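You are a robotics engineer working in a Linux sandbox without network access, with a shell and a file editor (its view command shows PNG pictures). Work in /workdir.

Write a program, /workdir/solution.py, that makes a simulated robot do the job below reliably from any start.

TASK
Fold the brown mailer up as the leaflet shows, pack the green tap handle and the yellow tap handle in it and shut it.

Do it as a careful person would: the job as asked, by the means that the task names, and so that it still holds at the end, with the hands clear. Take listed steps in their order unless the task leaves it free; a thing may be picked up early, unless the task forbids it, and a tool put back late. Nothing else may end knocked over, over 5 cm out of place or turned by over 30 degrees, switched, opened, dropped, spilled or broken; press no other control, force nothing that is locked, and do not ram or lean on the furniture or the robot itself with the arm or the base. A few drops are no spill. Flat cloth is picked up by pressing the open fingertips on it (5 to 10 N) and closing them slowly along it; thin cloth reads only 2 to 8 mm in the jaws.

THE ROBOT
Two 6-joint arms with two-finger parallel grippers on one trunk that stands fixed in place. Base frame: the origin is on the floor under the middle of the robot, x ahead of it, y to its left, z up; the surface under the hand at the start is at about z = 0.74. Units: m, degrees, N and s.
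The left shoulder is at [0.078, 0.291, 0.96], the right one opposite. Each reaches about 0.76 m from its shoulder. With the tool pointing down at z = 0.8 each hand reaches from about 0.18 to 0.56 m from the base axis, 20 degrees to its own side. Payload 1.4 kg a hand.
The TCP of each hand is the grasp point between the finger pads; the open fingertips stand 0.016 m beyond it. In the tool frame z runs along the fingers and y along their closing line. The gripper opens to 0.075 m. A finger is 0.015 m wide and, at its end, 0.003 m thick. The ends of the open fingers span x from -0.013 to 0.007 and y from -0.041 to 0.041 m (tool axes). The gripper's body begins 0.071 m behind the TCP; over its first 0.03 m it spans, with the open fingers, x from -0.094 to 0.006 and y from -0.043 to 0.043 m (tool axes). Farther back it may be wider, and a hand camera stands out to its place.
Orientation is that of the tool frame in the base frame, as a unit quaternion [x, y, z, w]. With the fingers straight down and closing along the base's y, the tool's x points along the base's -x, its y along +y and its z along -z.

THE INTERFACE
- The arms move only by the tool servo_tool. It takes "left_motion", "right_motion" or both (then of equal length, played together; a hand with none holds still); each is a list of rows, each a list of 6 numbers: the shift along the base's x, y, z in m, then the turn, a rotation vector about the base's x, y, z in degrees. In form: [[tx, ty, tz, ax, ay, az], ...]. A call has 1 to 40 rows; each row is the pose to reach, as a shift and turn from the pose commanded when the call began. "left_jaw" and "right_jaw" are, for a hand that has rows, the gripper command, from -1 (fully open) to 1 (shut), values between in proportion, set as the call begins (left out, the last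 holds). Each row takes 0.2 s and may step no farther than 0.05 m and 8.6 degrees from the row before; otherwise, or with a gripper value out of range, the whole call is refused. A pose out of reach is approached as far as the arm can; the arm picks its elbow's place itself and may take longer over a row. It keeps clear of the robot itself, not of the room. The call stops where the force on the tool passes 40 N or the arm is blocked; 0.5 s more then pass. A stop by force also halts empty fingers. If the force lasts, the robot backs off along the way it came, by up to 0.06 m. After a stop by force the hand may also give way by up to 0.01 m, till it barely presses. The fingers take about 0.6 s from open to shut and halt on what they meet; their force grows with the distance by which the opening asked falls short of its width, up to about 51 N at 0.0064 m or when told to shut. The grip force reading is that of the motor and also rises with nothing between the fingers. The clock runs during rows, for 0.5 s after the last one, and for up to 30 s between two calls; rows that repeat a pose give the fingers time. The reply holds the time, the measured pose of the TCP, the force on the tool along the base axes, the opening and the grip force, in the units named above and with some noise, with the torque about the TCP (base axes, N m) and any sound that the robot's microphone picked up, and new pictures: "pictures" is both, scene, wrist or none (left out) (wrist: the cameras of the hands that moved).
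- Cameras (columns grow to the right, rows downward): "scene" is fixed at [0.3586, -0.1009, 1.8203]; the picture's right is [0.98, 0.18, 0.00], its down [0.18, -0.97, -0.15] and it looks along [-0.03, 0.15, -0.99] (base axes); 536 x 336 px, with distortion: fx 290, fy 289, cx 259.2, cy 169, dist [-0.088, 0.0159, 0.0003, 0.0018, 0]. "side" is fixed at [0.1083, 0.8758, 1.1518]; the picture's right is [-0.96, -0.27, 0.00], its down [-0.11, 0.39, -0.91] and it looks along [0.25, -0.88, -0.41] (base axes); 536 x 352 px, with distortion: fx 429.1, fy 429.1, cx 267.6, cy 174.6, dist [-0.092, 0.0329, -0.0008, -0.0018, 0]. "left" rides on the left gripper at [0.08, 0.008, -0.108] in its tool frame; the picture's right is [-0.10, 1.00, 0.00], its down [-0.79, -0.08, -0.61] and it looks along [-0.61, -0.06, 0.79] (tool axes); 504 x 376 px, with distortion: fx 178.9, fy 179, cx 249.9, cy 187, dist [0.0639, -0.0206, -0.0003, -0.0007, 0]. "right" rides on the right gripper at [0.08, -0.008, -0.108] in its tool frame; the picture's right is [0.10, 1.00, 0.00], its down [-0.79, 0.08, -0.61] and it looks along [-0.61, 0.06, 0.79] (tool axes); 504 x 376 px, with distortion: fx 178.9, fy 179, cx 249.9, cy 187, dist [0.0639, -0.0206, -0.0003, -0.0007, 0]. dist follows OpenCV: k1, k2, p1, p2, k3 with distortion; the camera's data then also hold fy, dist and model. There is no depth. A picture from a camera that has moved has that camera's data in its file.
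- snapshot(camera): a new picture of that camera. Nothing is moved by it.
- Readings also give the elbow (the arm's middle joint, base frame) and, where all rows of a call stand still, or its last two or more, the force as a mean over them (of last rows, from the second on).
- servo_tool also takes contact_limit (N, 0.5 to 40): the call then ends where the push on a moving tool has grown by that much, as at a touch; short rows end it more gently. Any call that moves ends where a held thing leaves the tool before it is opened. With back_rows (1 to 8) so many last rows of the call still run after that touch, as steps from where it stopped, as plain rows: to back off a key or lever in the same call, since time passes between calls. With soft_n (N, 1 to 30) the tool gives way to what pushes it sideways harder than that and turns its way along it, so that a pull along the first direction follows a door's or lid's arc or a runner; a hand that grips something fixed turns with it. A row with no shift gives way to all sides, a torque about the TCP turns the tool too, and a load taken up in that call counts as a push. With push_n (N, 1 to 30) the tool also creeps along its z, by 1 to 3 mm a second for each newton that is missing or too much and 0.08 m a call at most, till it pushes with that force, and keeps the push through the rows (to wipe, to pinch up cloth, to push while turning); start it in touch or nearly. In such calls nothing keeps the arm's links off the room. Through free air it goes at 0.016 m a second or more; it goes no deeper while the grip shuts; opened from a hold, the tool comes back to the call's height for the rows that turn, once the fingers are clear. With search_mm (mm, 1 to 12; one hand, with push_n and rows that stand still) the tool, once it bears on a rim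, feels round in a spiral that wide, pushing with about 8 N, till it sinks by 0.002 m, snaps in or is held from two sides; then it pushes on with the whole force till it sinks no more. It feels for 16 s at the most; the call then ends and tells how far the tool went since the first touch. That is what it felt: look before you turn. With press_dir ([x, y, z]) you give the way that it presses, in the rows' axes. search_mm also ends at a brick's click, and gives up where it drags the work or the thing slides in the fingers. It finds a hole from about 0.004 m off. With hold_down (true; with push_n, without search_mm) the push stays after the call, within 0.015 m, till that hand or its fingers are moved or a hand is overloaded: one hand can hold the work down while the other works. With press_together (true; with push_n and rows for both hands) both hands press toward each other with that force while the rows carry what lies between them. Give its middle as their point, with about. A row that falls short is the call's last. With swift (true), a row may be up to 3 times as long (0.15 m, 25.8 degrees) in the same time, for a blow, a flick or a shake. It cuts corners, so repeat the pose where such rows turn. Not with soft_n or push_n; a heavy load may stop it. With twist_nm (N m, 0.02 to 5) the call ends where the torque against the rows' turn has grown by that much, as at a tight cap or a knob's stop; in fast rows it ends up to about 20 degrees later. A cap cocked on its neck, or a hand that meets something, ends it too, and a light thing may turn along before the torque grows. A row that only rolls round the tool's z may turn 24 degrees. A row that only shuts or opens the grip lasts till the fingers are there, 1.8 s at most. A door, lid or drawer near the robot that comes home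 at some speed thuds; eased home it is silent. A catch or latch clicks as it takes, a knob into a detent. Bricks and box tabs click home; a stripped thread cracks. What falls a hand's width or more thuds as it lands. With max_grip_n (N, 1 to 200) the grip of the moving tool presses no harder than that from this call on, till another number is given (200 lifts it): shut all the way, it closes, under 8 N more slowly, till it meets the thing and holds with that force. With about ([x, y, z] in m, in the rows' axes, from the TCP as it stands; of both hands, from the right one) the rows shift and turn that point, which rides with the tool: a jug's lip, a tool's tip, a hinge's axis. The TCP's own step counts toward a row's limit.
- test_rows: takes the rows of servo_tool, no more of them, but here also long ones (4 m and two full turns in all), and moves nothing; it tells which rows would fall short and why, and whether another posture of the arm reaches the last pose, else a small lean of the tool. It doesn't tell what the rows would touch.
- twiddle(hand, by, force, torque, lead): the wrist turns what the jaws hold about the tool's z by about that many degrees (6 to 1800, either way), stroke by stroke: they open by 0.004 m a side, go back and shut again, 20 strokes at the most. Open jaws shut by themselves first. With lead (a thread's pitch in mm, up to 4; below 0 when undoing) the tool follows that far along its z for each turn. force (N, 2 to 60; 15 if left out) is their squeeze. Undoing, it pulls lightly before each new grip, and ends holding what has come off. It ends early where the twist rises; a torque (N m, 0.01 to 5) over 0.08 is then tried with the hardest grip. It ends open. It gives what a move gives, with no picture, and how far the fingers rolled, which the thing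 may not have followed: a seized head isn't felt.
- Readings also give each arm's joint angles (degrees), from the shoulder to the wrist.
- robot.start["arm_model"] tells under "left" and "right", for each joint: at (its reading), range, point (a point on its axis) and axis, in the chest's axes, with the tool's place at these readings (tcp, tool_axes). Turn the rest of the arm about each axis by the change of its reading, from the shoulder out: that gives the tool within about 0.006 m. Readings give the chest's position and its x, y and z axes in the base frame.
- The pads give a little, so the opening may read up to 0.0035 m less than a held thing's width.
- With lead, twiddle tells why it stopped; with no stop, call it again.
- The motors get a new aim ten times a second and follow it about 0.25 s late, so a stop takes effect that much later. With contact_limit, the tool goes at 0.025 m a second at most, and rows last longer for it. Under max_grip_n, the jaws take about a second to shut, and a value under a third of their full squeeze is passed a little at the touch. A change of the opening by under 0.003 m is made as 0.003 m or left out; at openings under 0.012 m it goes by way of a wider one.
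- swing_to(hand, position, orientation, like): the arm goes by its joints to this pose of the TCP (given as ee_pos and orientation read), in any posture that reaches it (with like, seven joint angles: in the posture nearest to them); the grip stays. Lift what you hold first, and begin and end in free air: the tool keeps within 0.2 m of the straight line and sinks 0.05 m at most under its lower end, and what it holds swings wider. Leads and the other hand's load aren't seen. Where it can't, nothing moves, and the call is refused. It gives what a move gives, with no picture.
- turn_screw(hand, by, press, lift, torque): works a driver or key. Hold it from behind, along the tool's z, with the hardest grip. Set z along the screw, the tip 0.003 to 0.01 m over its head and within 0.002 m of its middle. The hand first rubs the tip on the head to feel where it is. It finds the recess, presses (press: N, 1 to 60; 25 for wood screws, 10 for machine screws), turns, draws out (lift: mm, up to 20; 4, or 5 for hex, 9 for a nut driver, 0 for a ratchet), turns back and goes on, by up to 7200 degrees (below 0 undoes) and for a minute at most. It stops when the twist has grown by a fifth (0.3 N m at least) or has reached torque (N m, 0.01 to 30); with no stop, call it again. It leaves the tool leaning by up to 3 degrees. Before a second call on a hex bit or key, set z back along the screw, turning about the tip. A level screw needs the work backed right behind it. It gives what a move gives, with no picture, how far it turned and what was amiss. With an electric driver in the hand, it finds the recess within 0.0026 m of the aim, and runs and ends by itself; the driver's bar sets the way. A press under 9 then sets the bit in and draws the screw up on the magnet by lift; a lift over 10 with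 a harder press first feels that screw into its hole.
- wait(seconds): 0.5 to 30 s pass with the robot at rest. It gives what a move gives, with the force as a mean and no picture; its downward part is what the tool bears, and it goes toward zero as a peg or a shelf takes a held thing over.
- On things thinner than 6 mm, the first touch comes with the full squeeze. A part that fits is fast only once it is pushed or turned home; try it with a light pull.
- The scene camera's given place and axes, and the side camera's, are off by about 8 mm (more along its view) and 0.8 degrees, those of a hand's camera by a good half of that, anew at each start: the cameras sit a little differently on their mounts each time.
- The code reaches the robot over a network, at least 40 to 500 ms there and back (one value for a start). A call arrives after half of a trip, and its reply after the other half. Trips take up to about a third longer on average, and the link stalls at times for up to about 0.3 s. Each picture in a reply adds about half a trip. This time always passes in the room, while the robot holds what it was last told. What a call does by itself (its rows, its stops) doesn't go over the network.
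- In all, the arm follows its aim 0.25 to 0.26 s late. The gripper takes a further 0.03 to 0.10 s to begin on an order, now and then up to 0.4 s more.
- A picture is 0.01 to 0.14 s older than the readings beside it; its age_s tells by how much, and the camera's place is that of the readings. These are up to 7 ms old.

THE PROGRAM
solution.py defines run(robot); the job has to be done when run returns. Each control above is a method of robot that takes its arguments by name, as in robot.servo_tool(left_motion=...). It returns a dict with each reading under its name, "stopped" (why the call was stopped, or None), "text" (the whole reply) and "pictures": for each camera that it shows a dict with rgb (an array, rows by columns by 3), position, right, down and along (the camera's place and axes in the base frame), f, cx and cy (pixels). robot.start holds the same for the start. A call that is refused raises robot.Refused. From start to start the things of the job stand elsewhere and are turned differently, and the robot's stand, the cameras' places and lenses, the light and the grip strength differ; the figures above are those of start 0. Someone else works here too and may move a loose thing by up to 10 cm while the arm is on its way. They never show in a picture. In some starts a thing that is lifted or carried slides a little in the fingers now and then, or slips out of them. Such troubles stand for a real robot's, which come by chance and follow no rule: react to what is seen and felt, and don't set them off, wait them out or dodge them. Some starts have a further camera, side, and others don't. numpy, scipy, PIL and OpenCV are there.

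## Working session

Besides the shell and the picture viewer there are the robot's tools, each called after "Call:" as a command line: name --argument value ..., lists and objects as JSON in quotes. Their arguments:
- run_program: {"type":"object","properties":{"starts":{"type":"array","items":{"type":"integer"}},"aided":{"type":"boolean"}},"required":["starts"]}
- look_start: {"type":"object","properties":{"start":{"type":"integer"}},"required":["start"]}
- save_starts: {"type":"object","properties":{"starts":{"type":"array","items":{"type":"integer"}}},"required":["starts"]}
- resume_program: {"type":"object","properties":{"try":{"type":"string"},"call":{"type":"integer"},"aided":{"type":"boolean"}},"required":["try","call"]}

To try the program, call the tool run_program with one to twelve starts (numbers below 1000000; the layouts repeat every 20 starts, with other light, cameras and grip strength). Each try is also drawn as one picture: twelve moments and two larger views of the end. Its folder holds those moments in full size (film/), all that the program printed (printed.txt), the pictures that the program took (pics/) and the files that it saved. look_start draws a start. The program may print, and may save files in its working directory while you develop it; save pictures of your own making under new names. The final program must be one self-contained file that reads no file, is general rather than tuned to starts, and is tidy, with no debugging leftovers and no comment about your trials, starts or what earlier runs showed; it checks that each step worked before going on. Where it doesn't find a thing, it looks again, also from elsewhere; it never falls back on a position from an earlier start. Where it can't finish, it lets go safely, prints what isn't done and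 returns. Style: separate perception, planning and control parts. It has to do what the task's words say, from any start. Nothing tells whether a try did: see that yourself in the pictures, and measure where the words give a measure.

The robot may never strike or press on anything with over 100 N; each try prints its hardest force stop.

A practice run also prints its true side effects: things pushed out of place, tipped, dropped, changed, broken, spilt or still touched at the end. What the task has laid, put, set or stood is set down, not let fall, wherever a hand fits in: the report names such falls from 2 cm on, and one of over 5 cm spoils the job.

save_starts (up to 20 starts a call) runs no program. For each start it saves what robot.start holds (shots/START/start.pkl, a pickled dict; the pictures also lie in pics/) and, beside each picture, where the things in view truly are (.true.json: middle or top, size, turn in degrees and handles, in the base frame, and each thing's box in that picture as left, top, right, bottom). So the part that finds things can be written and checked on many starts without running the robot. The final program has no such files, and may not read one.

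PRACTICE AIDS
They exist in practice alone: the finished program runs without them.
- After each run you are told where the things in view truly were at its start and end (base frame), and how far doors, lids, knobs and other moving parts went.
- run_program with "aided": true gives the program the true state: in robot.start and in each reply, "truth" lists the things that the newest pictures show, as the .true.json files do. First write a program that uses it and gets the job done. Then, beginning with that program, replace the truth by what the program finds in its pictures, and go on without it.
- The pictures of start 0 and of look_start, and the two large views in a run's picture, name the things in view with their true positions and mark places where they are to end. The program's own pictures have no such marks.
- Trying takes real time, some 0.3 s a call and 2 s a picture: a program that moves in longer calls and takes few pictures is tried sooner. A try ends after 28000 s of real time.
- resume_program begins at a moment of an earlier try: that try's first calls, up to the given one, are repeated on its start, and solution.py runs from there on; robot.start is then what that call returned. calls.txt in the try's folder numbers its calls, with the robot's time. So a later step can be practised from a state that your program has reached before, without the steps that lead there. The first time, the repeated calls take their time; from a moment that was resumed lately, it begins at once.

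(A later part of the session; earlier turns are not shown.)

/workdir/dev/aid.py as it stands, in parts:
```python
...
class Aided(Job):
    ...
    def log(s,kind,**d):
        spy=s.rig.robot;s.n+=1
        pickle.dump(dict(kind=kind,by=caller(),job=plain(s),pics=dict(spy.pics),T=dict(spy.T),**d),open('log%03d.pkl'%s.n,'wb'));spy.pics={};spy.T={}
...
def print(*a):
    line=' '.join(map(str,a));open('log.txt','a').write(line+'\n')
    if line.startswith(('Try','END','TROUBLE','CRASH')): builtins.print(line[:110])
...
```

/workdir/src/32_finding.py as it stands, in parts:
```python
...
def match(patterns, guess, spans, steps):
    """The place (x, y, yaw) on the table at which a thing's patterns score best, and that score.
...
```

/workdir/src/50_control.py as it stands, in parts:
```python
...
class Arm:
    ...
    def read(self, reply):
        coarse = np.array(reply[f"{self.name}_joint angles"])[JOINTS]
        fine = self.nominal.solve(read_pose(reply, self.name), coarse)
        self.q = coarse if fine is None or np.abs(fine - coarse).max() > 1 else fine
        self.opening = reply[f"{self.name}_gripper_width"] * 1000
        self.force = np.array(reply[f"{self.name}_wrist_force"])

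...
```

```bash
cd /workdir; sed -n '/== 8/,$p' runs/095_start220/log.txt | cut -c1-170 | head -150
```

```text
== 8 roll the left wall in call 455 t 874
30 raise_side c468 [423.7, 3.3, 5.8] d[0, 0, 0] e[-2.4, -1.4, -0.9] fit221  | 
  pinch a side wall 2.2
31 raise_side c486 [422.0, 5.1, 6.7] d[-2, 2, 1] e[-3.1, -1.6, -1.0] fit218 Lt=21 | Rbe~82/86
32 roll_first_side c491 [423.2, 5.7, 6.9] d[1, 1, 0] e[-1.8, -2.0, -0.7] fit377 Lo=37 | 
33 press_ears c504 [422.9, 5.8, 6.9] d[0, 0, 0] e[-1.1, -1.9, -0.7] fit273 B=81 F=88 Rbe=88 Rfe=86 | Rbe~84/88
34 press_ears c508 [422.7, 5.7, 6.9] d[0, 0, 0] e[-1.3, -2.0, -0.7] fit281 B=85 Rbe=90 Rfe=89 | Rbe~85/90
35 press_ears c512 [422.4, 5.5, 6.9] d[0, 0, 0] e[-1.7, -1.2, -0.7] fit272 B=87 | Rbe~86/91
  c518 l -7,109,59 m0,1,1 p0,-1,0 o0 box2,1,1 Lo=89
  c520 l -6,109,62 m1,-4,8 p0,-2,-1 o20 box2,1,1 Rbe=93 Rfe=94 Ro=2
  c522 l -6,109,62 m1,-4,8 p0,-2,-1 o20 box2,1,1 
  c524 l -7,107,68 m1,-1,1 p-1,-2,2 o20 box2,1,1 
  c526 l -6,106,69 m0,-1,0 p-1,-2,2 o20 box2,1,1 
  c528 l -16,107,53 m11,-3,16 p1,-6,-10 o24 box0,-4,2 Rbe=97 Rfe=99 Ro=1
  c530 l -16,102,50 m11,-1,12 p1,-5,-13 o29 box0,-13,2 F=91 Rbe=107 Rfe=114
  c532 l -16,105,48 m11,-4,4 p0,-1,-13 o35 box0,-13,2 Rfe=116
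  c534 l -14,105,50 m9,-5,3 p0,0,-3 o37 box-1,-14,2 Rfe=118
  c536 l -7,96,52 m2,-6,4 p0,0,-2 o48 box2,-29,1 B=93 Rbe=123 Rfe=134
  c538 l -7,99,57 m4,-17,1 p0,0,-2 o54 box2,-30,1 
Try 1 to roll the left wall in: the left wall does not roll over.
  at ['roll_first_side:2332', 'roll_side:2303']
  state B=93 F=92 Lbe=90 Lfe=91 Lo=90 Lt=20 Li=1 Rbe=124 Rfe=135 Rw=21
37 take_stock c552 [432.0, -42.6, 9.6] d[10, -48, 3] e[-1.5, -1.5, -1.0] fit334 Lo=51 Rbe=86 Rfe=90 | Lt~13/21 Li~12/1
38 roll_first_side c557 [432.2, -42.1, 9.7] d[0, 1, 0] e[-1.2, -1.0, -1.0] fit368  | Lt~13/21 Li~11/1
39 press_ears c570 [432.7, -42.6, 10.0] d[0, -1, 0] e[-1.8, -1.6, -0.7] fit293 B=83 F=89 Rbe=93 Rfe=100 | Lt~13/21 Li~10/1 Rbe~86/93 Rfe~88/100
40 press_ears c574 [431.3, -42.2, 9.6] d[-1, 0, 0] e[-3.2, -1.2, -1.0] fit264 B=86 | Lt~13/21 Li~9/1 Rbe~85/92 Rfe~89/98 Rw~16/21
41 press_ears c578 [432.0, -42.9, 10.0] d[1, -1, 0] e[-2.4, -1.9, -0.7] fit274 B=89 F=87 | Lt~14/21 Li~9/1 Rbe~86/91 Rfe~89/98 Rw~17/21
  c584 l -6,108,62 m-1,2,-2 p0,-1,0 o0 box3,1,1 Lo=90
  c586 l -7,109,62 m2,-3,7 p0,-2,-1 o20 box2,1,1 Rbe=94 Rfe=102 Ro=2
  c588 l -7,109,62 m2,-3,7 p0,-2,-1 o20 box2,1,1 
  c590 l -7,107,67 m1,-1,2 p-1,-2,1 o20 box2,1,1 
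  c592 l -7,106,69 m2,-1,1 p-1,-2,2 o20 box2,1,1 
  c594 l -18,107,53 m13,-2,15 p1,-6,-10 o24 box-1,-4,3 Rbe=97 Rfe=107 Ro=1
  c596 l -28,108,32 m24,-5,30 p1,-5,-13 o29 box-2,-12,4 B=91 F=89 Lo=85 Rbe=107 Rfe=121
  c598 l -35,125,13 m33,-20,40 p0,-1,-13 o34 box-2,-12,4 Lo=63
  c600 l -18,114,31 m16,-13,22 p0,0,-3 o37 box0,-13,3 Lo=81 Rbe=110 Rfe=124
  c602 l -17,107,37 m15,-14,19 p0,0,-2 o47 box1,-17,2 Lbe=92 Lo=90 Rbe=116 Rfe=133
Try 2 to roll the left wall in: the left wall does not roll over.
  at ['roll_first_side:2332', 'roll_side:2303']
  state B=93 F=91 lid=-35 Lbe=92 Lfe=91 Lo=90 Lt=20 Li=1 Rbe=116 Rfe=133 Ro=2 Rw=21
43 take_stock c616 [439.1, -82.1, 15.5] d[7, -39, 5] e[-2.4, -1.2, -1.2] fit347 Lbe=90 Lo=51 Rbe=86 Rfe=90 | Lt~10/21 Li~14/1 Ro~5/0 Rt~-4/-0
44 roll_first_side c621 [438.8, -82.3, 15.5] d[0, 0, 0] e[-2.8, -1.4, -1.1] fit373  | Lt~10/21 Li~13/1 Ro~5/0 Rt~-5/-0
45 press_ears c634 [439.4, -82.1, 15.6] d[1, 0, 0] e[-2.2, -1.3, -1.0] fit279 B=84 F=86 Rbe=93 Rfe=99 | Lt~10/21 Li~13/1 Rbe~86/93 Rfe~89/99 Ro~4/0 Rt~-5/-0
46 press_ears c638 [439.0, -82.3, 15.7] d[0, 0, 0] e[-1.6, -1.4, -1.0] fit279 F=89 | Lt~10/21 Li~13/1 Rbe~86/92 Rfe~89/98 Rt~-6/-0 Rw~17/21
47 press_ears c642 [439.1, -82.1, 15.6] d[0, 0, 0] e[-1.4, -1.3, -1.0] fit270  | Lt~11/21 Li~13/1 Rbe~86/92 Rfe~88/98 Rt~-6/-0 Rw~17/21
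  c647 l -7,109,61 m0,1,0 p0,-1,0 o0 box2,1,1 Lo=89
  c649 l -8,109,60 m4,-3,9 p0,-2,-1 o20 box2,1,1 Lo=90 Rbe=96 Rfe=102 Ro=2
  c651 l -8,110,60 m4,-3,9 p0,-2,-1 o20 box2,1,1 
  c653 l -10,107,68 m4,0,1 p-1,-2,2 o20 box2,1,1 
  c655 l -3,106,70 m-2,-1,-1 p0,-2,1 o20 box2,1,1 
  c657 l -17,108,53 m13,-2,15 p2,-6,-10 o24 box-2,-3,3 Rfe=105 Ro=1
  c659 l -30,118,25 m29,-12,36 p1,-5,-13 o29 box-2,-7,3 Lo=75 Rbe=102 Rfe=112
  c661 l -31,130,13 m33,-22,40 p0,-1,-13 o34 box-2,-7,3 Lo=64
  c663 l -22,119,24 m22,-15,29 p0,0,-3 o36 box-1,-8,3 Lo=79
  c665 l -16,110,32 m16,-15,23 p0,0,-2 o47 box2,-16,2 B=90 F=93 Lo=90 Rbe=113 Rfe=128
Try 3 to roll the left wall in: the left wall does not roll over.
  at ['roll_first_side:2332', 'roll_side:2303']
  state B=90 F=93 lid=-35 Lbe=90 Lfe=91 Lo=90 Lt=20 Rbe=113 Rfe=128 Ro=2 Rw=20
49 take_stock c679 [449.5, -115.7, 19.4] d[10, -34, 4] e[-3.1, -1.1, -1.3] fit350 F=75 Lo=51 Rbe=86 Rfe=90 | Lt~8/20 Li~16/1 Ro~4/0 Rt~-5/0
50 roll_first_side c682 [449.4, -116.0, 19.4] d[0, 0, 0] e[-3.1, -1.4, -1.3] fit349  | Lt~8/20 Li~16/1 Ro~4/0 Rt~-5/0
51 press_ears c695 [449.4, -115.6, 19.5] d[0, 0, 0] e[-2.2, -1.1, -1.1] fit276 B=85 F=88 Rbe=92 Rfe=99 | Lt~8/20 Li~16/1 Rbe~85/92 Rfe~89/99 Ro~4/0 Rt~-5/0
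52 press_ears c699 [449.4, -115.9, 19.6] d[0, 0, 0] e[-2.1, -1.3, -1.0] fit274 B=87 | Lt~8/20 Li~16/1 Rbe~86/91 Rfe~89/97 Ro~4/0 Rt~-5/0
  c705 l -8,110,59 m1,1,2 p0,-1,0 o0 box2,1,1 Lo=87 Rfe=99
  c707 l -10,110,59 m5,-3,10 p1,-2,-1 o20 box1,0,1 Lo=90 Rbe=94 Rfe=102
  c709 l -10,110,59 m5,-3,10 p1,-2,-1 o20 box1,0,1 
  c711 l -8,98,83 m0,8,-14 p-1,-2,2 o20 box1,0,1 Lt=24
  c713 l 1,107,67 m-6,-4,2 p3,-2,-4 o20 box1,0,1 Lt=28
  c715 l -3,103,63 m-2,-1,5 p2,-6,-10 o24 box1,0,1 Lt=51
  c717 l -6,98,53 m1,1,9 p2,-5,-13 o30 box1,-1,2 Lt=99 Li=7 Rfe=105
  c719 l -7,97,45 m1,3,7 p0,-1,-13 o34 box1,-1,2 Li=25
  c721 l -5,96,50 m-1,3,3 p0,0,-3 o37 box1,-1,2 Li=16
  c723 l -5,88,55 m-1,3,1 p0,0,-2 o48 box1,-1,2 Lo=85 Lt=87 Li=14
  c725 l -6,82,53 m1,0,6 p0,0,-2 o54 box1,-1,2 Lt=91
  c727 l -5,80,44 m-1,1,7 p0,1,-3 o52 box1,-1,2 Lo=90 Lt=98 Li=18
  c729 l -6,83,40 m0,0,5 p0,1,-3 o48 box1,-1,2 Li=28
  c731 l -5,84,34 m-1,-1,4 p-1,2,-2 o43 box1,-1,2 Li=38
  c733 l -5,90,30 m-1,-3,3 p-1,2,-2 o38 box1,-1,2 Li=50
  c735 l -5,89,29 m-2,2,-5 p0,0,0 o28 box1,-1,2 Li=57
  c737 l -6,91,29 m-3,4,-7 p0,0,0 o20 box1,-1,2 Lt=88 Li=75
  c739 l -5,95,30 m-3,4,-2 p0,0,0 o9 box1,-3,1 Lt=69 Li=111 Rfe=111
  c742 l -6,95,26 m2,0,4 p0,0,-14 o9 box2,-2,1 
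  c745 l -7,96,14 m3,-1,16 p0,0,-14 o10 box2,-2,1 Lt=83 Li=97
  c747 l -5,95,15 m-2,1,0 p0,0,0 o10 box2,-2,1 
  c750 l -6,96,12 m0,1,3 p0,0,-10 o9 box2,-2,1 
== 9 roll the right wall in call 752 t 1286
53 roll_second_side c756 [449.1, -118.4, 20.3] d[0, -3, 1] e[-2.5, -0.8, -0.3] fit231 Rbe=86 Rfe=90 | Rt~-4/0
54 raise_side c769 [444.4, -110.6, 19.4] d[-5, 8, -1] e[-2.9, -0.9, -0.2] fit233  | 
Try 1 to roll the right wall in: an arm has no free way to where it has to go.
  at ['roll_second_side:2340', 'raise_side:2260', 'scoop:2154', 'approach:1783', 'travel:1779', 'plan:1095']
  state B=88 F=89 lid=-35 Lbe=90 Lfe=90 Lo=90 Lt=85 Li=95 Rbe=86 Rfe=90 Rw=20
56 take_stock c782 [448.2, -115.0, 19.0] d[4, -4, 0] e[-2.3, -1.4, -0.6] fit330 Rt=8 Ri=21 | Rt~23/8 Ri~8/21
  pinch the side wall 8.6
57 roll_second_side c793 [448.1, -114.9, 19.2] d[0, 0, 0] e[-2.4, -1.3, -0.5] fit255  | 
Try 2 to roll the right wall in: an arm has no free way to where it has to go.
  at ['roll_second_side:2340', 'raise_side:2260', 'scoop:2154', 'approach:1783', 'travel:1779', 'plan:1095']
  state B=88 F=89 lid=-35 Lbe=90 Lfe=90 Lo=90 Lt=84 Li=96 Rbe=86 Rfe=90 Rw=20
59 take_stock c806 [449.3, -116.4, 18.8] d[1, -1, 0] e[-2.2, -0.8, -0.8] fit329  | Rt~22/8 Ri~9/21
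  pinch the side wall 8.6
60 roll_second_side c816 [448.6, -114.1, 18.7] d[-1, 2, 0] e[-1.9, -0.5, -1.0] fit256  | 
Try 3 to roll the right wall in: an arm has no free way to where it has to go.
  at ['roll_second_side:2340', 'raise_side:2260', 'scoop:2154', 'approach:1783', 'travel:1779', 'plan:1095']
  state B=88 F=89 lid=-35 Lbe=90 Lfe=90 Lo=90 Lt=83 Li=97 Rbe=86 Rfe=90 Rw=20
62 take_stock c829 [450.8, -116.3, 18.5] d[2, -2, 0] e[-1.8, -1.8, -1.1] fit329  | Rt~22/8 Ri~9/21
  pinch the side wall 8.6
63 roll_second_side c840 [449.4, -114.0, 18.4] d[-1, 2, 0] e[-2.1, -0.5, -0.2] fit254  | 
Try 4 to roll the right wall in: an arm has no free way to where it has to go.
  at ['roll_second_side:2340', 'raise_side:2260', 'scoop:2154', 'approach:1783', 'travel:1779', 'plan:1095']
  state B=88 F=89 lid=-35 Lbe=90 Lfe=90 Lo=90 Lt=83 Li=98 Rbe=86 Rfe=90 Rw=20
TROUBLE 9 roll the right wall in
```

```bash
cd /workdir; sed -n '/== 11/,$p' runs/095_start228/log.txt | cut -c1-200; grep -n "Rw" runs/095_start228/log.txt | head -8 | cut -c1-200
```

```text
== 11 fold the tuck flap call 766 t 1545
53 fold_tuck c770 [430.2, -27.9, 3.4] d[1, 1, 0] e[0.8, -0.7, -1.0] fit343  | Rt~83/79
  pinch the near wall 2.6
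54 fold_tuck c790 [373.4, 3.0, -0.9] d[-3, -1, 0] e[-0.8, -0.5, -0.3] fit202  | Rt~83/79
  pinch the tuck flap 2.2
55 fold_tuck c804 [373.6, 0.6, -1.3] d[0, -2, 0] e[-0.6, 0.1, -0.7] fit180 lid=-9 | Rt~83/79
== 12 fold the wings call 805 t 1628
  pinch a folded wing 6.1
56 fold_wing c837 [373.0, 0.3, -1.2] d[-1, 0, 0] e[-1.2, -0.2, -0.6] fit189 Lw=97 | Rt~83/79
57 fold_wings c844 [376.1, 1.9, -0.8] d[3, 2, 0] e[0.9, -0.6, -0.3] fit342 tuck=49 | Rt~83/79
  pinch the near wall 2.6
58 fold_wings c859 [372.2, -2.6, 1.2] d[-4, 1, 0] e[-1.0, -0.0, -0.2] fit179  | Rt~83/79
  pinch a folded wing 0.0
Try 1 to fold the wings: the right fingers did not get hold of a folded wing.
  at ['fold_wings:2399', 'fold_wing:2384', 'pinch:2591', 'pinch:1901']
  state F=91 lid=6 Lfe=90 Lo=90 Lt=82 Li=98 Lw=96 Rbe=90 Ro=90 Rt=79 Ri=100 Rw=33
60 take_stock c900 [373.3, 4.3, 0.8] d[1, 7, 0] e[1.1, -0.2, -0.6] fit380 Rw=33 | Rt~83/79
61 fold_wings c903 [373.3, 4.4, 0.8] d[0, 0, 0] e[1.1, -0.1, -0.6] fit379  | Rt~83/79
  pinch the near wall 2.6
62 fold_wings c918 [374.8, -2.3, 1.8] d[-1, 2, 1] e[-1.5, -0.8, -0.6] fit203 lid=0 | 
  pinch a folded wing 0.0
Try 2 to fold the wings: the right fingers did not get hold of a folded wing.
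  at ['fold_wings:2399', 'fold_wing:2384', 'pinch:2591', 'pinch:1901']
  state F=90 lid=7 Lfe=90 Lo=90 Lt=82 Li=98 Lw=96 Rbe=90 Ro=90 Rt=78 Ri=101 Rw=36
64 take_stock c958 [366.6, 2.0, -4.4] d[-8, 4, -6] e[0.3, -0.5, -0.8] fit369 tuck=45 Rw=36 | Rt~83/78 Ri~97/101
65 fold_wings c961 [366.6, 2.0, -4.4] d[0, 0, 0] e[0.3, -0.4, -0.8] fit368  | Rt~83/78 Ri~97/101
  pinch the near wall 2.6
66 fold_wings c976 [374.7, -2.2, 1.0] d[-1, 2, 0] e[-0.6, -0.7, -0.4] fit201  | Rt~83/78
  pinch a folded wing 0.0
Try 3 to fold the wings: the right fingers did not get hold of a folded wing.
  at ['fold_wings:2399', 'fold_wing:2384', 'pinch:2591', 'pinch:1901']
  state F=90 lid=6 Lfe=90 Lo=90 Lt=82 Li=98 Lw=96 Rbe=90 Ro=90 Rt=78 Ri=101 Rw=37
68 take_stock c1016 [365.1, 5.5, -3.1] d[-10, 8, -4] e[0.9, -0.9, -0.5] fit357 tuck=44 | Rt~83/78 Ri~97/101
69 fold_wings c1020 [365.1, 5.8, -3.0] d[0, 0, 0] e[0.9, -0.6, -0.4] fit361  | Rt~83/78 Ri~97/101
  pinch the near wall 2.6
70 fold_wings c1035 [373.3, -2.9, 1.0] d[-3, 1, 0] e[-1.0, -0.4, -0.4] fit197  | Rt~83/78
  pinch a folded wing 0.0
Try 4 to fold the wings: the right fingers did not get hold of a folded wing.
  at ['fold_wings:2399', 'fold_wing:2384', 'pinch:2591', 'pinch:1901']
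  state F=90 lid=7 Lfe=90 Lo=90 Lt=82 Li=98 Lw=96 Rbe=90 Ro=90 Rt=78 Ri=101 Rw=38
TROUBLE 12 fold the wings
27:13 crease_walls c192 [316.4, -18.1, -0.2] d[0, 0, 0] e[0.1, -1.2, -0.6] fit175 Rw=11 | Rbe~-4/0 Ro~-4/-0
29:14 crease_walls c208 [317.2, -17.2, -0.1] d[1, 1, 0] e[0.8, -0.2, -0.5] fit162 Rw=39 | 
32:17 crease_walls c239 [317.6, -16.6, -0.2] d[1, -2, 0] e[-0.7, 0.3, -0.6] fit192 B=25 Rw=21 | 
120:46 pack_handles c727 [427.9, -27.6, 3.3] d[0, 1, 0] e[0.4, -0.4, -1.2] fit281  | Rw~17/20
147:  state F=91 lid=6 Lfe=90 Lo=90 Lt=82 Li=98 Lw=96 Rbe=90 Ro=90 Rt=79 Ri=100 Rw=33
148:60 take_stock c900 [373.3, 4.3, 0.8] d[1, 7, 0] e[1.1, -0.2, -0.6] fit380 Rw=33 | Rt~83/79
155:  state F=90 lid=7 Lfe=90 Lo=90 Lt=82 Li=98 Lw=96 Rbe=90 Ro=90 Rt=78 Ri=101 Rw=36
156:64 take_stock c958 [366.6, 2.0, -4.4] d[-8, 4, -6] e[0.3, -0.5, -0.8] fit369 tuck=45 Rw=36 | Rt~83/78 Ri~97/101
```

```bash
cd /workdir; cat > dev/rolls.py <<'EOF'
import sys,glob,re
for f in sorted(sum((glob.glob(f'/workdir/runs/{r}_*/log.txt') for r in sys.argv[1].split(',')),[])):
    L=open(f).read().split('\n');st={};n=0;row=None
    for l in L:
        for k,v in re.findall(r'(\w+)=(-?\d+)',l): st[k]=int(v)
        m=re.match(r'  c\d+ ([lr]) (\S+) m(\S+) p(\S+) o(\d+) (box\S+)?',l)
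        if m:
            H=m[1].upper()
            if row is None: row=[];n=0
            n+=1
            if n in(1,5,6,7,8): row.append(f"{m[2]}{'' if n>1 else ' '+(m[6] or '')} t{st.get(H+'t',0)} i{st.get(H+'i',0)}"+(f" p{m[4]}" if n==5 else ''))
            if n==8: print(f[14:26],H,' | '.join(row))
        else: row=None
EOF
python3 dev/rolls.py 095
```

```text
095_start220 L -7,109,59 box2,1,1 t21 i0 | -6,106,69 t21 i0 p-1,-2,2 | -16,107,53 t21 i0 | -16,102,50 t21 i0 | -16,105,48 t21 i0
095_start220 L -6,108,62 box3,1,1 t20 i1 | -7,106,69 t20 i1 p-1,-2,2 | -18,107,53 t20 i1 | -28,108,32 t20 i1 | -35,125,13 t20 i1
095_start220 L -7,109,61 box2,1,1 t20 i1 | -3,106,70 t20 i1 p0,-2,1 | -17,108,53 t20 i1 | -30,118,25 t20 i1 | -31,130,13 t20 i1
095_start220 L -8,110,59 box2,1,1 t20 i1 | 1,107,67 t28 i1 p3,-2,-4 | -3,103,63 t51 i1 | -6,98,53 t99 i7 | -7,97,45 t99 i25
095_start226 L -6,110,60 box1,0,0 t24 i0 | -7,104,71 t25 i0 p1,-2,-1 | -10,97,61 t53 i7 | -12,95,46 t99 i11 | -13,98,41 t99 i25
095_start226 R -5,108,62 box3,-1,0 t22 i0 | -6,102,71 t23 i0 p-1,2,1 | -11,94,62 t54 i7 | -12,93,47 t100 i12 | -13,96,41 t100 i28
095_start227 L -7,109,58 box1,-2,0 t20 i0 | -6,102,73 t22 i0 p0,-2,2 | -11,94,61 t53 i8 | -11,93,47 t97 i12 | -12,97,43 t97 i25
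095_start227 R -4,109,61 box1,-1,0 t22 i0 | -6,102,71 t22 i0 p-1,2,1 | -9,95,62 t54 i7 | -11,93,47 t100 i12 | -12,96,40 t100 i30
095_start228 L -7,109,61 box0,2,0 t24 i4 | -6,104,70 t27 i4 p1,-2,-1 | -9,96,62 t55 i9 | -11,95,47 t99 i15 | -12,98,38 t99 i35
095_start228 R -9,108,57 box1,1,0 t7 i25 | -1,103,73 t12 i34 p0,2,-1 | -6,96,62 t18 i62 | -9,94,43 t80 i54 | -15,96,29 t80 i66
095_start229 L -3,110,63 box1,1,0 t22 i0 | -6,103,69 t25 i0 p-1,-2,0 | -8,96,61 t60 i7 | -9,96,48 t99 i10 | -10,98,45 t99 i17
095_start229 R -4,109,63 box2,0,0 t23 i0 | -7,105,68 t23 i0 p0,2,0 | -8,95,60 t61 i7 | -10,94,46 t100 i16 | -12,97,37 t100 i35
095_start231 L -6,109,61 box1,1,0 t23 i0 | -7,105,68 t23 i0 p1,-2,0 | -10,98,61 t55 i6 | -12,96,46 t99 i11 | -14,98,41 t99 i25
095_start231 R -8,107,63 box2,0,0 t22 i3 | -6,102,69 t28 i3 p-1,2,-1 | -11,97,62 t54 i10 | -12,95,45 t100 i17 | -21,97,32 t100 i40
095_start232 L -6,109,61 box1,1,0 t23 i4 | -7,104,69 t23 i4 p0,-2,0 | -8,96,61 t64 i9 | -10,94,48 t99 i13 | -11,97,43 t99 i28
095_start232 R -7,109,60 box1,2,0 t22 i0 | -6,103,69 t23 i0 p0,2,-1 | -10,95,61 t54 i7 | -11,94,45 t100 i17 | -12,97,42 t100 i20
095_start234 L -7,108,61 box1,-2,0 t21 i0 | -6,103,68 t21 i0 p0,-2,-1 | -9,97,61 t50 i6 | -14,92,47 t99 i10 | -14,96,43 t99 i19
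095_start234 R -6,109,61 box2,0,0 t23 i0 | -6,103,71 t23 i0 p0,2,0 | -9,95,61 t56 i7 | -12,93,46 t100 i14 | -13,96,41 t100 i25
095_start235 L -4,109,62 box1,0,-1 t24 i0 | -7,103,69 t26 i0 p0,-2,0 | -8,96,60 t64 i7 | -15,94,45 t98 i23 | -17,98,36 t98 i43
095_start235 R -7,109,63  t23 i0 | -5,104,69 t23 i0 p0,2,0 | -8,96,59 t60 i7 | -12,96,44 t98 i24 | -15,99,34 t98 i41
095_start239 L -8,108,61 box1,1,0 t24 i0 | -5,104,70 t26 i0 p0,-2,0 | -8,97,62 t53 i7 | -10,95,46 t99 i14 | -13,98,38 t99 i32
095_start239 R -6,108,62 box2,1,0 t22 i0 | -6,104,68 t22 i0 p0,2,-1 | -9,97,62 t54 i6 | -13,93,47 t100 i11 | -13,97,44 t100 i20
095_start243 L -5,109,61 box3,-1,1 t22 i4 | -6,104,68 t22 i4 p0,-2,0 | -10,96,61 t52 i8 | -11,95,47 t99 i11 | -11,98,45 t99 i17
095_start243 R -6,109,61 box1,0,0 t23 i8 | -6,103,68 t23 i8 p0,2,0 | -9,94,60 t52 i14 | -12,93,44 t100 i23 | -12,96,41 t100 i27
095_start310 L -5,109,62 box3,1,1 t24 i-1 | -7,104,69 t24 i-1 p0,-2,0 | -9,96,61 t56 i6 | -10,95,47 t100 i12 | -11,98,44 t100 i14
095_start310 R -6,109,61 box2,1,0 t24 i4 | -7,104,69 t24 i4 p0,2,0 | -9,95,61 t55 i10 | -10,94,46 t99 i13 | -11,97,42 t99 i25
```

```bash
cd /workdir; sed -n '/== 2/,/== 6/p' runs/095_start310/log.txt | cut -c1-190; echo; sed -n '/== 2/,/== 5/p' runs/095_start234/log.txt | cut -c1-190
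```

```text
== 2 square the blank up call 125 t 237
  STOP stopped in row 4 (right hand): the force on the tool passed its limit at 40 N (the readings are from
Try 1 to square the blank up: a move ended early: stopped in row 4 (right hand): the force on the tool passed its limit at 40 N (the readings are from after the stop); the commanded pose is 
  at ['lay_blank_out:2123', 'nudge_blank:2584', 'nudge_blank:2112', '<genexpr>:2112', 'poke:2587', 'poke:1855', 'follow:1710', 'move:2544', 'move:1652', 'play:1693']
  state 
10 take_stock c154 [514.5, -127.6, -149.3] d[3, 1, 2] e[-0.5, -0.1, 0.8] fit140  | 
  STOP stopped in row 4 (right hand): the force on the tool passed its limit at 40 N (the readings are from
Try 2 to square the blank up: a move ended early: stopped in row 4 (right hand): the force on the tool passed its limit at 40 N (the readings are from after the stop); the commanded pose is 
  at ['lay_blank_out:2123', 'nudge_blank:2584', 'nudge_blank:2112', '<genexpr>:2112', 'poke:2587', 'poke:1855', 'follow:1710', 'move:2544', 'move:1652', 'play:1693']
  state 
12 take_stock c184 [517.8, -125.8, -147.4] d[3, 2, 2] e[-0.2, -0.3, 0.7] fit138  | 
  poked right [ 673. -226.  740.] [ 639. -100.  740.]
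  nudged [ 465.  -65. -126.] [ 467.  -65. -127.]
  poked right [ 338. -330.  740.] [ 509. -199.  740.]
  nudged [ 522.   88. -104.] [ 524.   88. -104.]
  poked left [466. 240. 740.] [371.  47. 740.]
  nudged [499. -34. -70.] [501. -34. -71.]
  poked right [715. -30. 740.] [608. 124. 740.]
  nudged [432.  11. -42.] [434.  12. -42.]
  poked left [621. 116. 740.] [455. 202. 740.]
  nudged [365.  19. -10.] [367.  21. -11.]
cal: place off [-6.1  11.12  2.2 ] leaflet [776.81 -38.76   2.57]
14 slide c373 [371.9, 15.2, -9.2] d[-7, 15, -7] e[-0.3, -0.2, -0.4] fit144  | 
15 slide c390 [375.1, 4.9, -7.6] d[-4, 5, -5] e[-0.5, -0.6, -0.8] fit146  | 
16 slide c406 [376.7, 3.5, -7.3] d[-2, 3, -5] e[-1.0, -0.2, -0.5] fit149  | 
17 slide c422 [378.5, 6.0, -6.1] d[0, 6, -4] e[-1.1, 0.3, -0.3] fit149  | 
18 slide c438 [379.2, 6.3, -5.9] d[0, 6, -3] e[-0.3, -0.5, -0.1] fit149  | 
== 3 crease the front and back walls call 439 t 888
19 crease_walls c448 [378.2, 5.4, -6.2] d[-1, -1, 0] e[-1.3, -1.3, -0.4] fit136  | B~-4/0
20 crease_walls c458 [379.0, 5.1, -6.2] d[1, 0, 0] e[-0.5, -1.6, -0.4] fit138 Rw=23 | B~-5/0 lid~5/-0 Ro~-4/0
  pinch a wing 2.2
21 crease_walls c474 [380.9, 7.5, -5.9] d[2, 2, 0] e[0.3, 1.8, -0.1] fit132 Rw=39 | 
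22 crease_walls c488 [384.5, 6.3, -6.2] d[4, -1, 0] e[-0.1, 1.4, -0.4] fit164  | 
23 crease_walls c497 [382.7, 5.3, -6.0] d[-2, -1, 0] e[-1.9, 0.4, -0.2] fit104 B=3 F=30 lid=-2 | 
24 crease_walls c505 [381.5, 4.6, -6.4] d[-1, -1, 0] e[-3.2, 0.7, -0.6] fit157 B=25 lid=0 Rw=24 | 
== 4 raise the back wall call 506 t 1042
25 slide c525 [345.3, 3.9, -2.7] d[5, -1, 0] e[-6.3, 0.3, -0.9] fit-48  | Lt~2/-2
Try 1 to raise the back wall: the pictures do not show the mailer as it should be.
  at ['raise_back_wall:2196', 'square_blank:2098', 'slide:2089', 'survey:1831', 'measure:2567']
  state F=30 Lt=-2 Li=-1 Rt=-2 Ri=-1 Rw=24
27 take_stock c541 [347.1, 2.9, -2.8] d[7, -2, 0] e[-4.6, -0.8, -1.0] fit65  | F~61/30 Lfe~19/0 Lt~2/-2 Rfe~16/0 Ri~-5/-1
28 slide c558 [377.0, 16.9, 0.4] d[-2, 17, 3] e[-2.2, 2.2, -0.8] fit62  | F~57/30 Lfe~21/0 Lt~3/-1 Rfe~20/0 Ri~-5/-1
29 raise_back_wall c586 [370.3, 12.4, -1.1] d[-7, -5, -2] e[-2.0, -1.1, -0.3] fit229 lid=-37 Lbe=-8 Rbe=-8 Rw=20 | Rfe~20/0 Ri~-5/-0
== 5 fold its ears in call 587 t 1237
30 slide c604 [345.2, 13.8, -2.8] d[5, 1, 0] e[-2.0, -0.7, -1.0] fit242 Rw=18 | Lfe~20/0 Rfe~19/0 Ri~-5/0
31 fold_ears c613 [344.3, 15.2, -2.6] d[-1, 1, 0] e[-3.0, 0.7, -0.8] fit169 B=73 | Lfe~13/0
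32 fold_ears c635 [343.6, 15.8, -2.7] d[-1, 1, 0] e[-2.7, 2.4, 0.1] fit192 B=67 Rbe=89 | Lfe~6/0
33 fold_ears c646 [345.1, 14.1, -3.0] d[1, -2, 0] e[-2.2, 0.6, -0.2] fit175  | Rfe~10/0 Ri~-5/0
34 fold_ears c668 [344.7, 14.2, -2.9] d[0, 0, 0] e[-2.5, -0.3, -1.1] fit178 Lbe=90 | Rfe~5/0 Ri~-5/0
== 6 raise the front wall call 669 t 1408

== 2 square the blank up call 100 t 200
8 slide c120 [342.7, -4.5, -3.2] d[5, -4, -1] e[-0.6, 0.2, -0.1] fit180  | 
== 3 crease the front and back walls call 121 t 251
9 crease_walls c130 [342.1, -5.0, -3.3] d[-1, 0, 0] e[-1.2, -0.3, -0.3] fit167  | Rbe~-4/-0
10 crease_walls c143 [342.2, -5.0, -3.4] d[0, 0, 0] e[-1.0, -0.3, -0.3] fit169 Rw=11 | Rbe~-5/0 Ro~-4/-0
  pinch a wing 2.2
11 crease_walls c158 [343.8, -3.3, -3.3] d[2, 2, 0] e[-0.4, 0.4, -0.2] fit159 Rw=39 | 
12 crease_walls c171 [343.5, -1.0, -3.2] d[0, 2, 0] e[-0.8, -0.3, -0.1] fit190  | 
13 crease_walls c180 [342.6, -1.4, -3.1] d[-1, 0, 0] e[-1.7, -0.7, -0.1] fit129 F=28 | 
14 crease_walls c188 [343.0, -2.5, -3.8] d[0, -1, -1] e[-2.3, 0.2, 0.3] fit172 B=26 Rw=21 | 
== 4 raise the back wall call 189 t 418
  STOP stopped in row 7 (left hand): the force on the tool passed its limit at 40 N (the readings are from 
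Try 1 to raise the back wall: a move ended early: stopped in row 7 (left hand): the force on the tool passed its limit at 40 N (the readings are from after the stop); the commanded pose is n
  at ['raise_back_wall:2206', 'go:1752', 'move:2544', 'move:1652', 'play:1693']
  state B=146 F=28 lid=-55 Lbe=-25 Rbe=-25 Ro=1 Rw=21
16 take_stock c218 [323.0, 17.4, -18.2] d[-20, 20, -14] e[-1.3, 0.0, -0.1] fit261 lid=-27 Lbe=-12 Rbe=-12 | 
17 slide c236 [322.6, 8.8, -8.2] d[-15, -9, -6] e[-1.7, 0.5, -0.2] fit295  | 
18 raise_back_wall c263 [327.5, 6.7, -10.2] d[5, -2, -2] e[-1.8, -0.6, -0.1] fit312 lid=-37 Lbe=-17 Rbe=-17 | 
== 5 fold its ears in call 264 t 618
```

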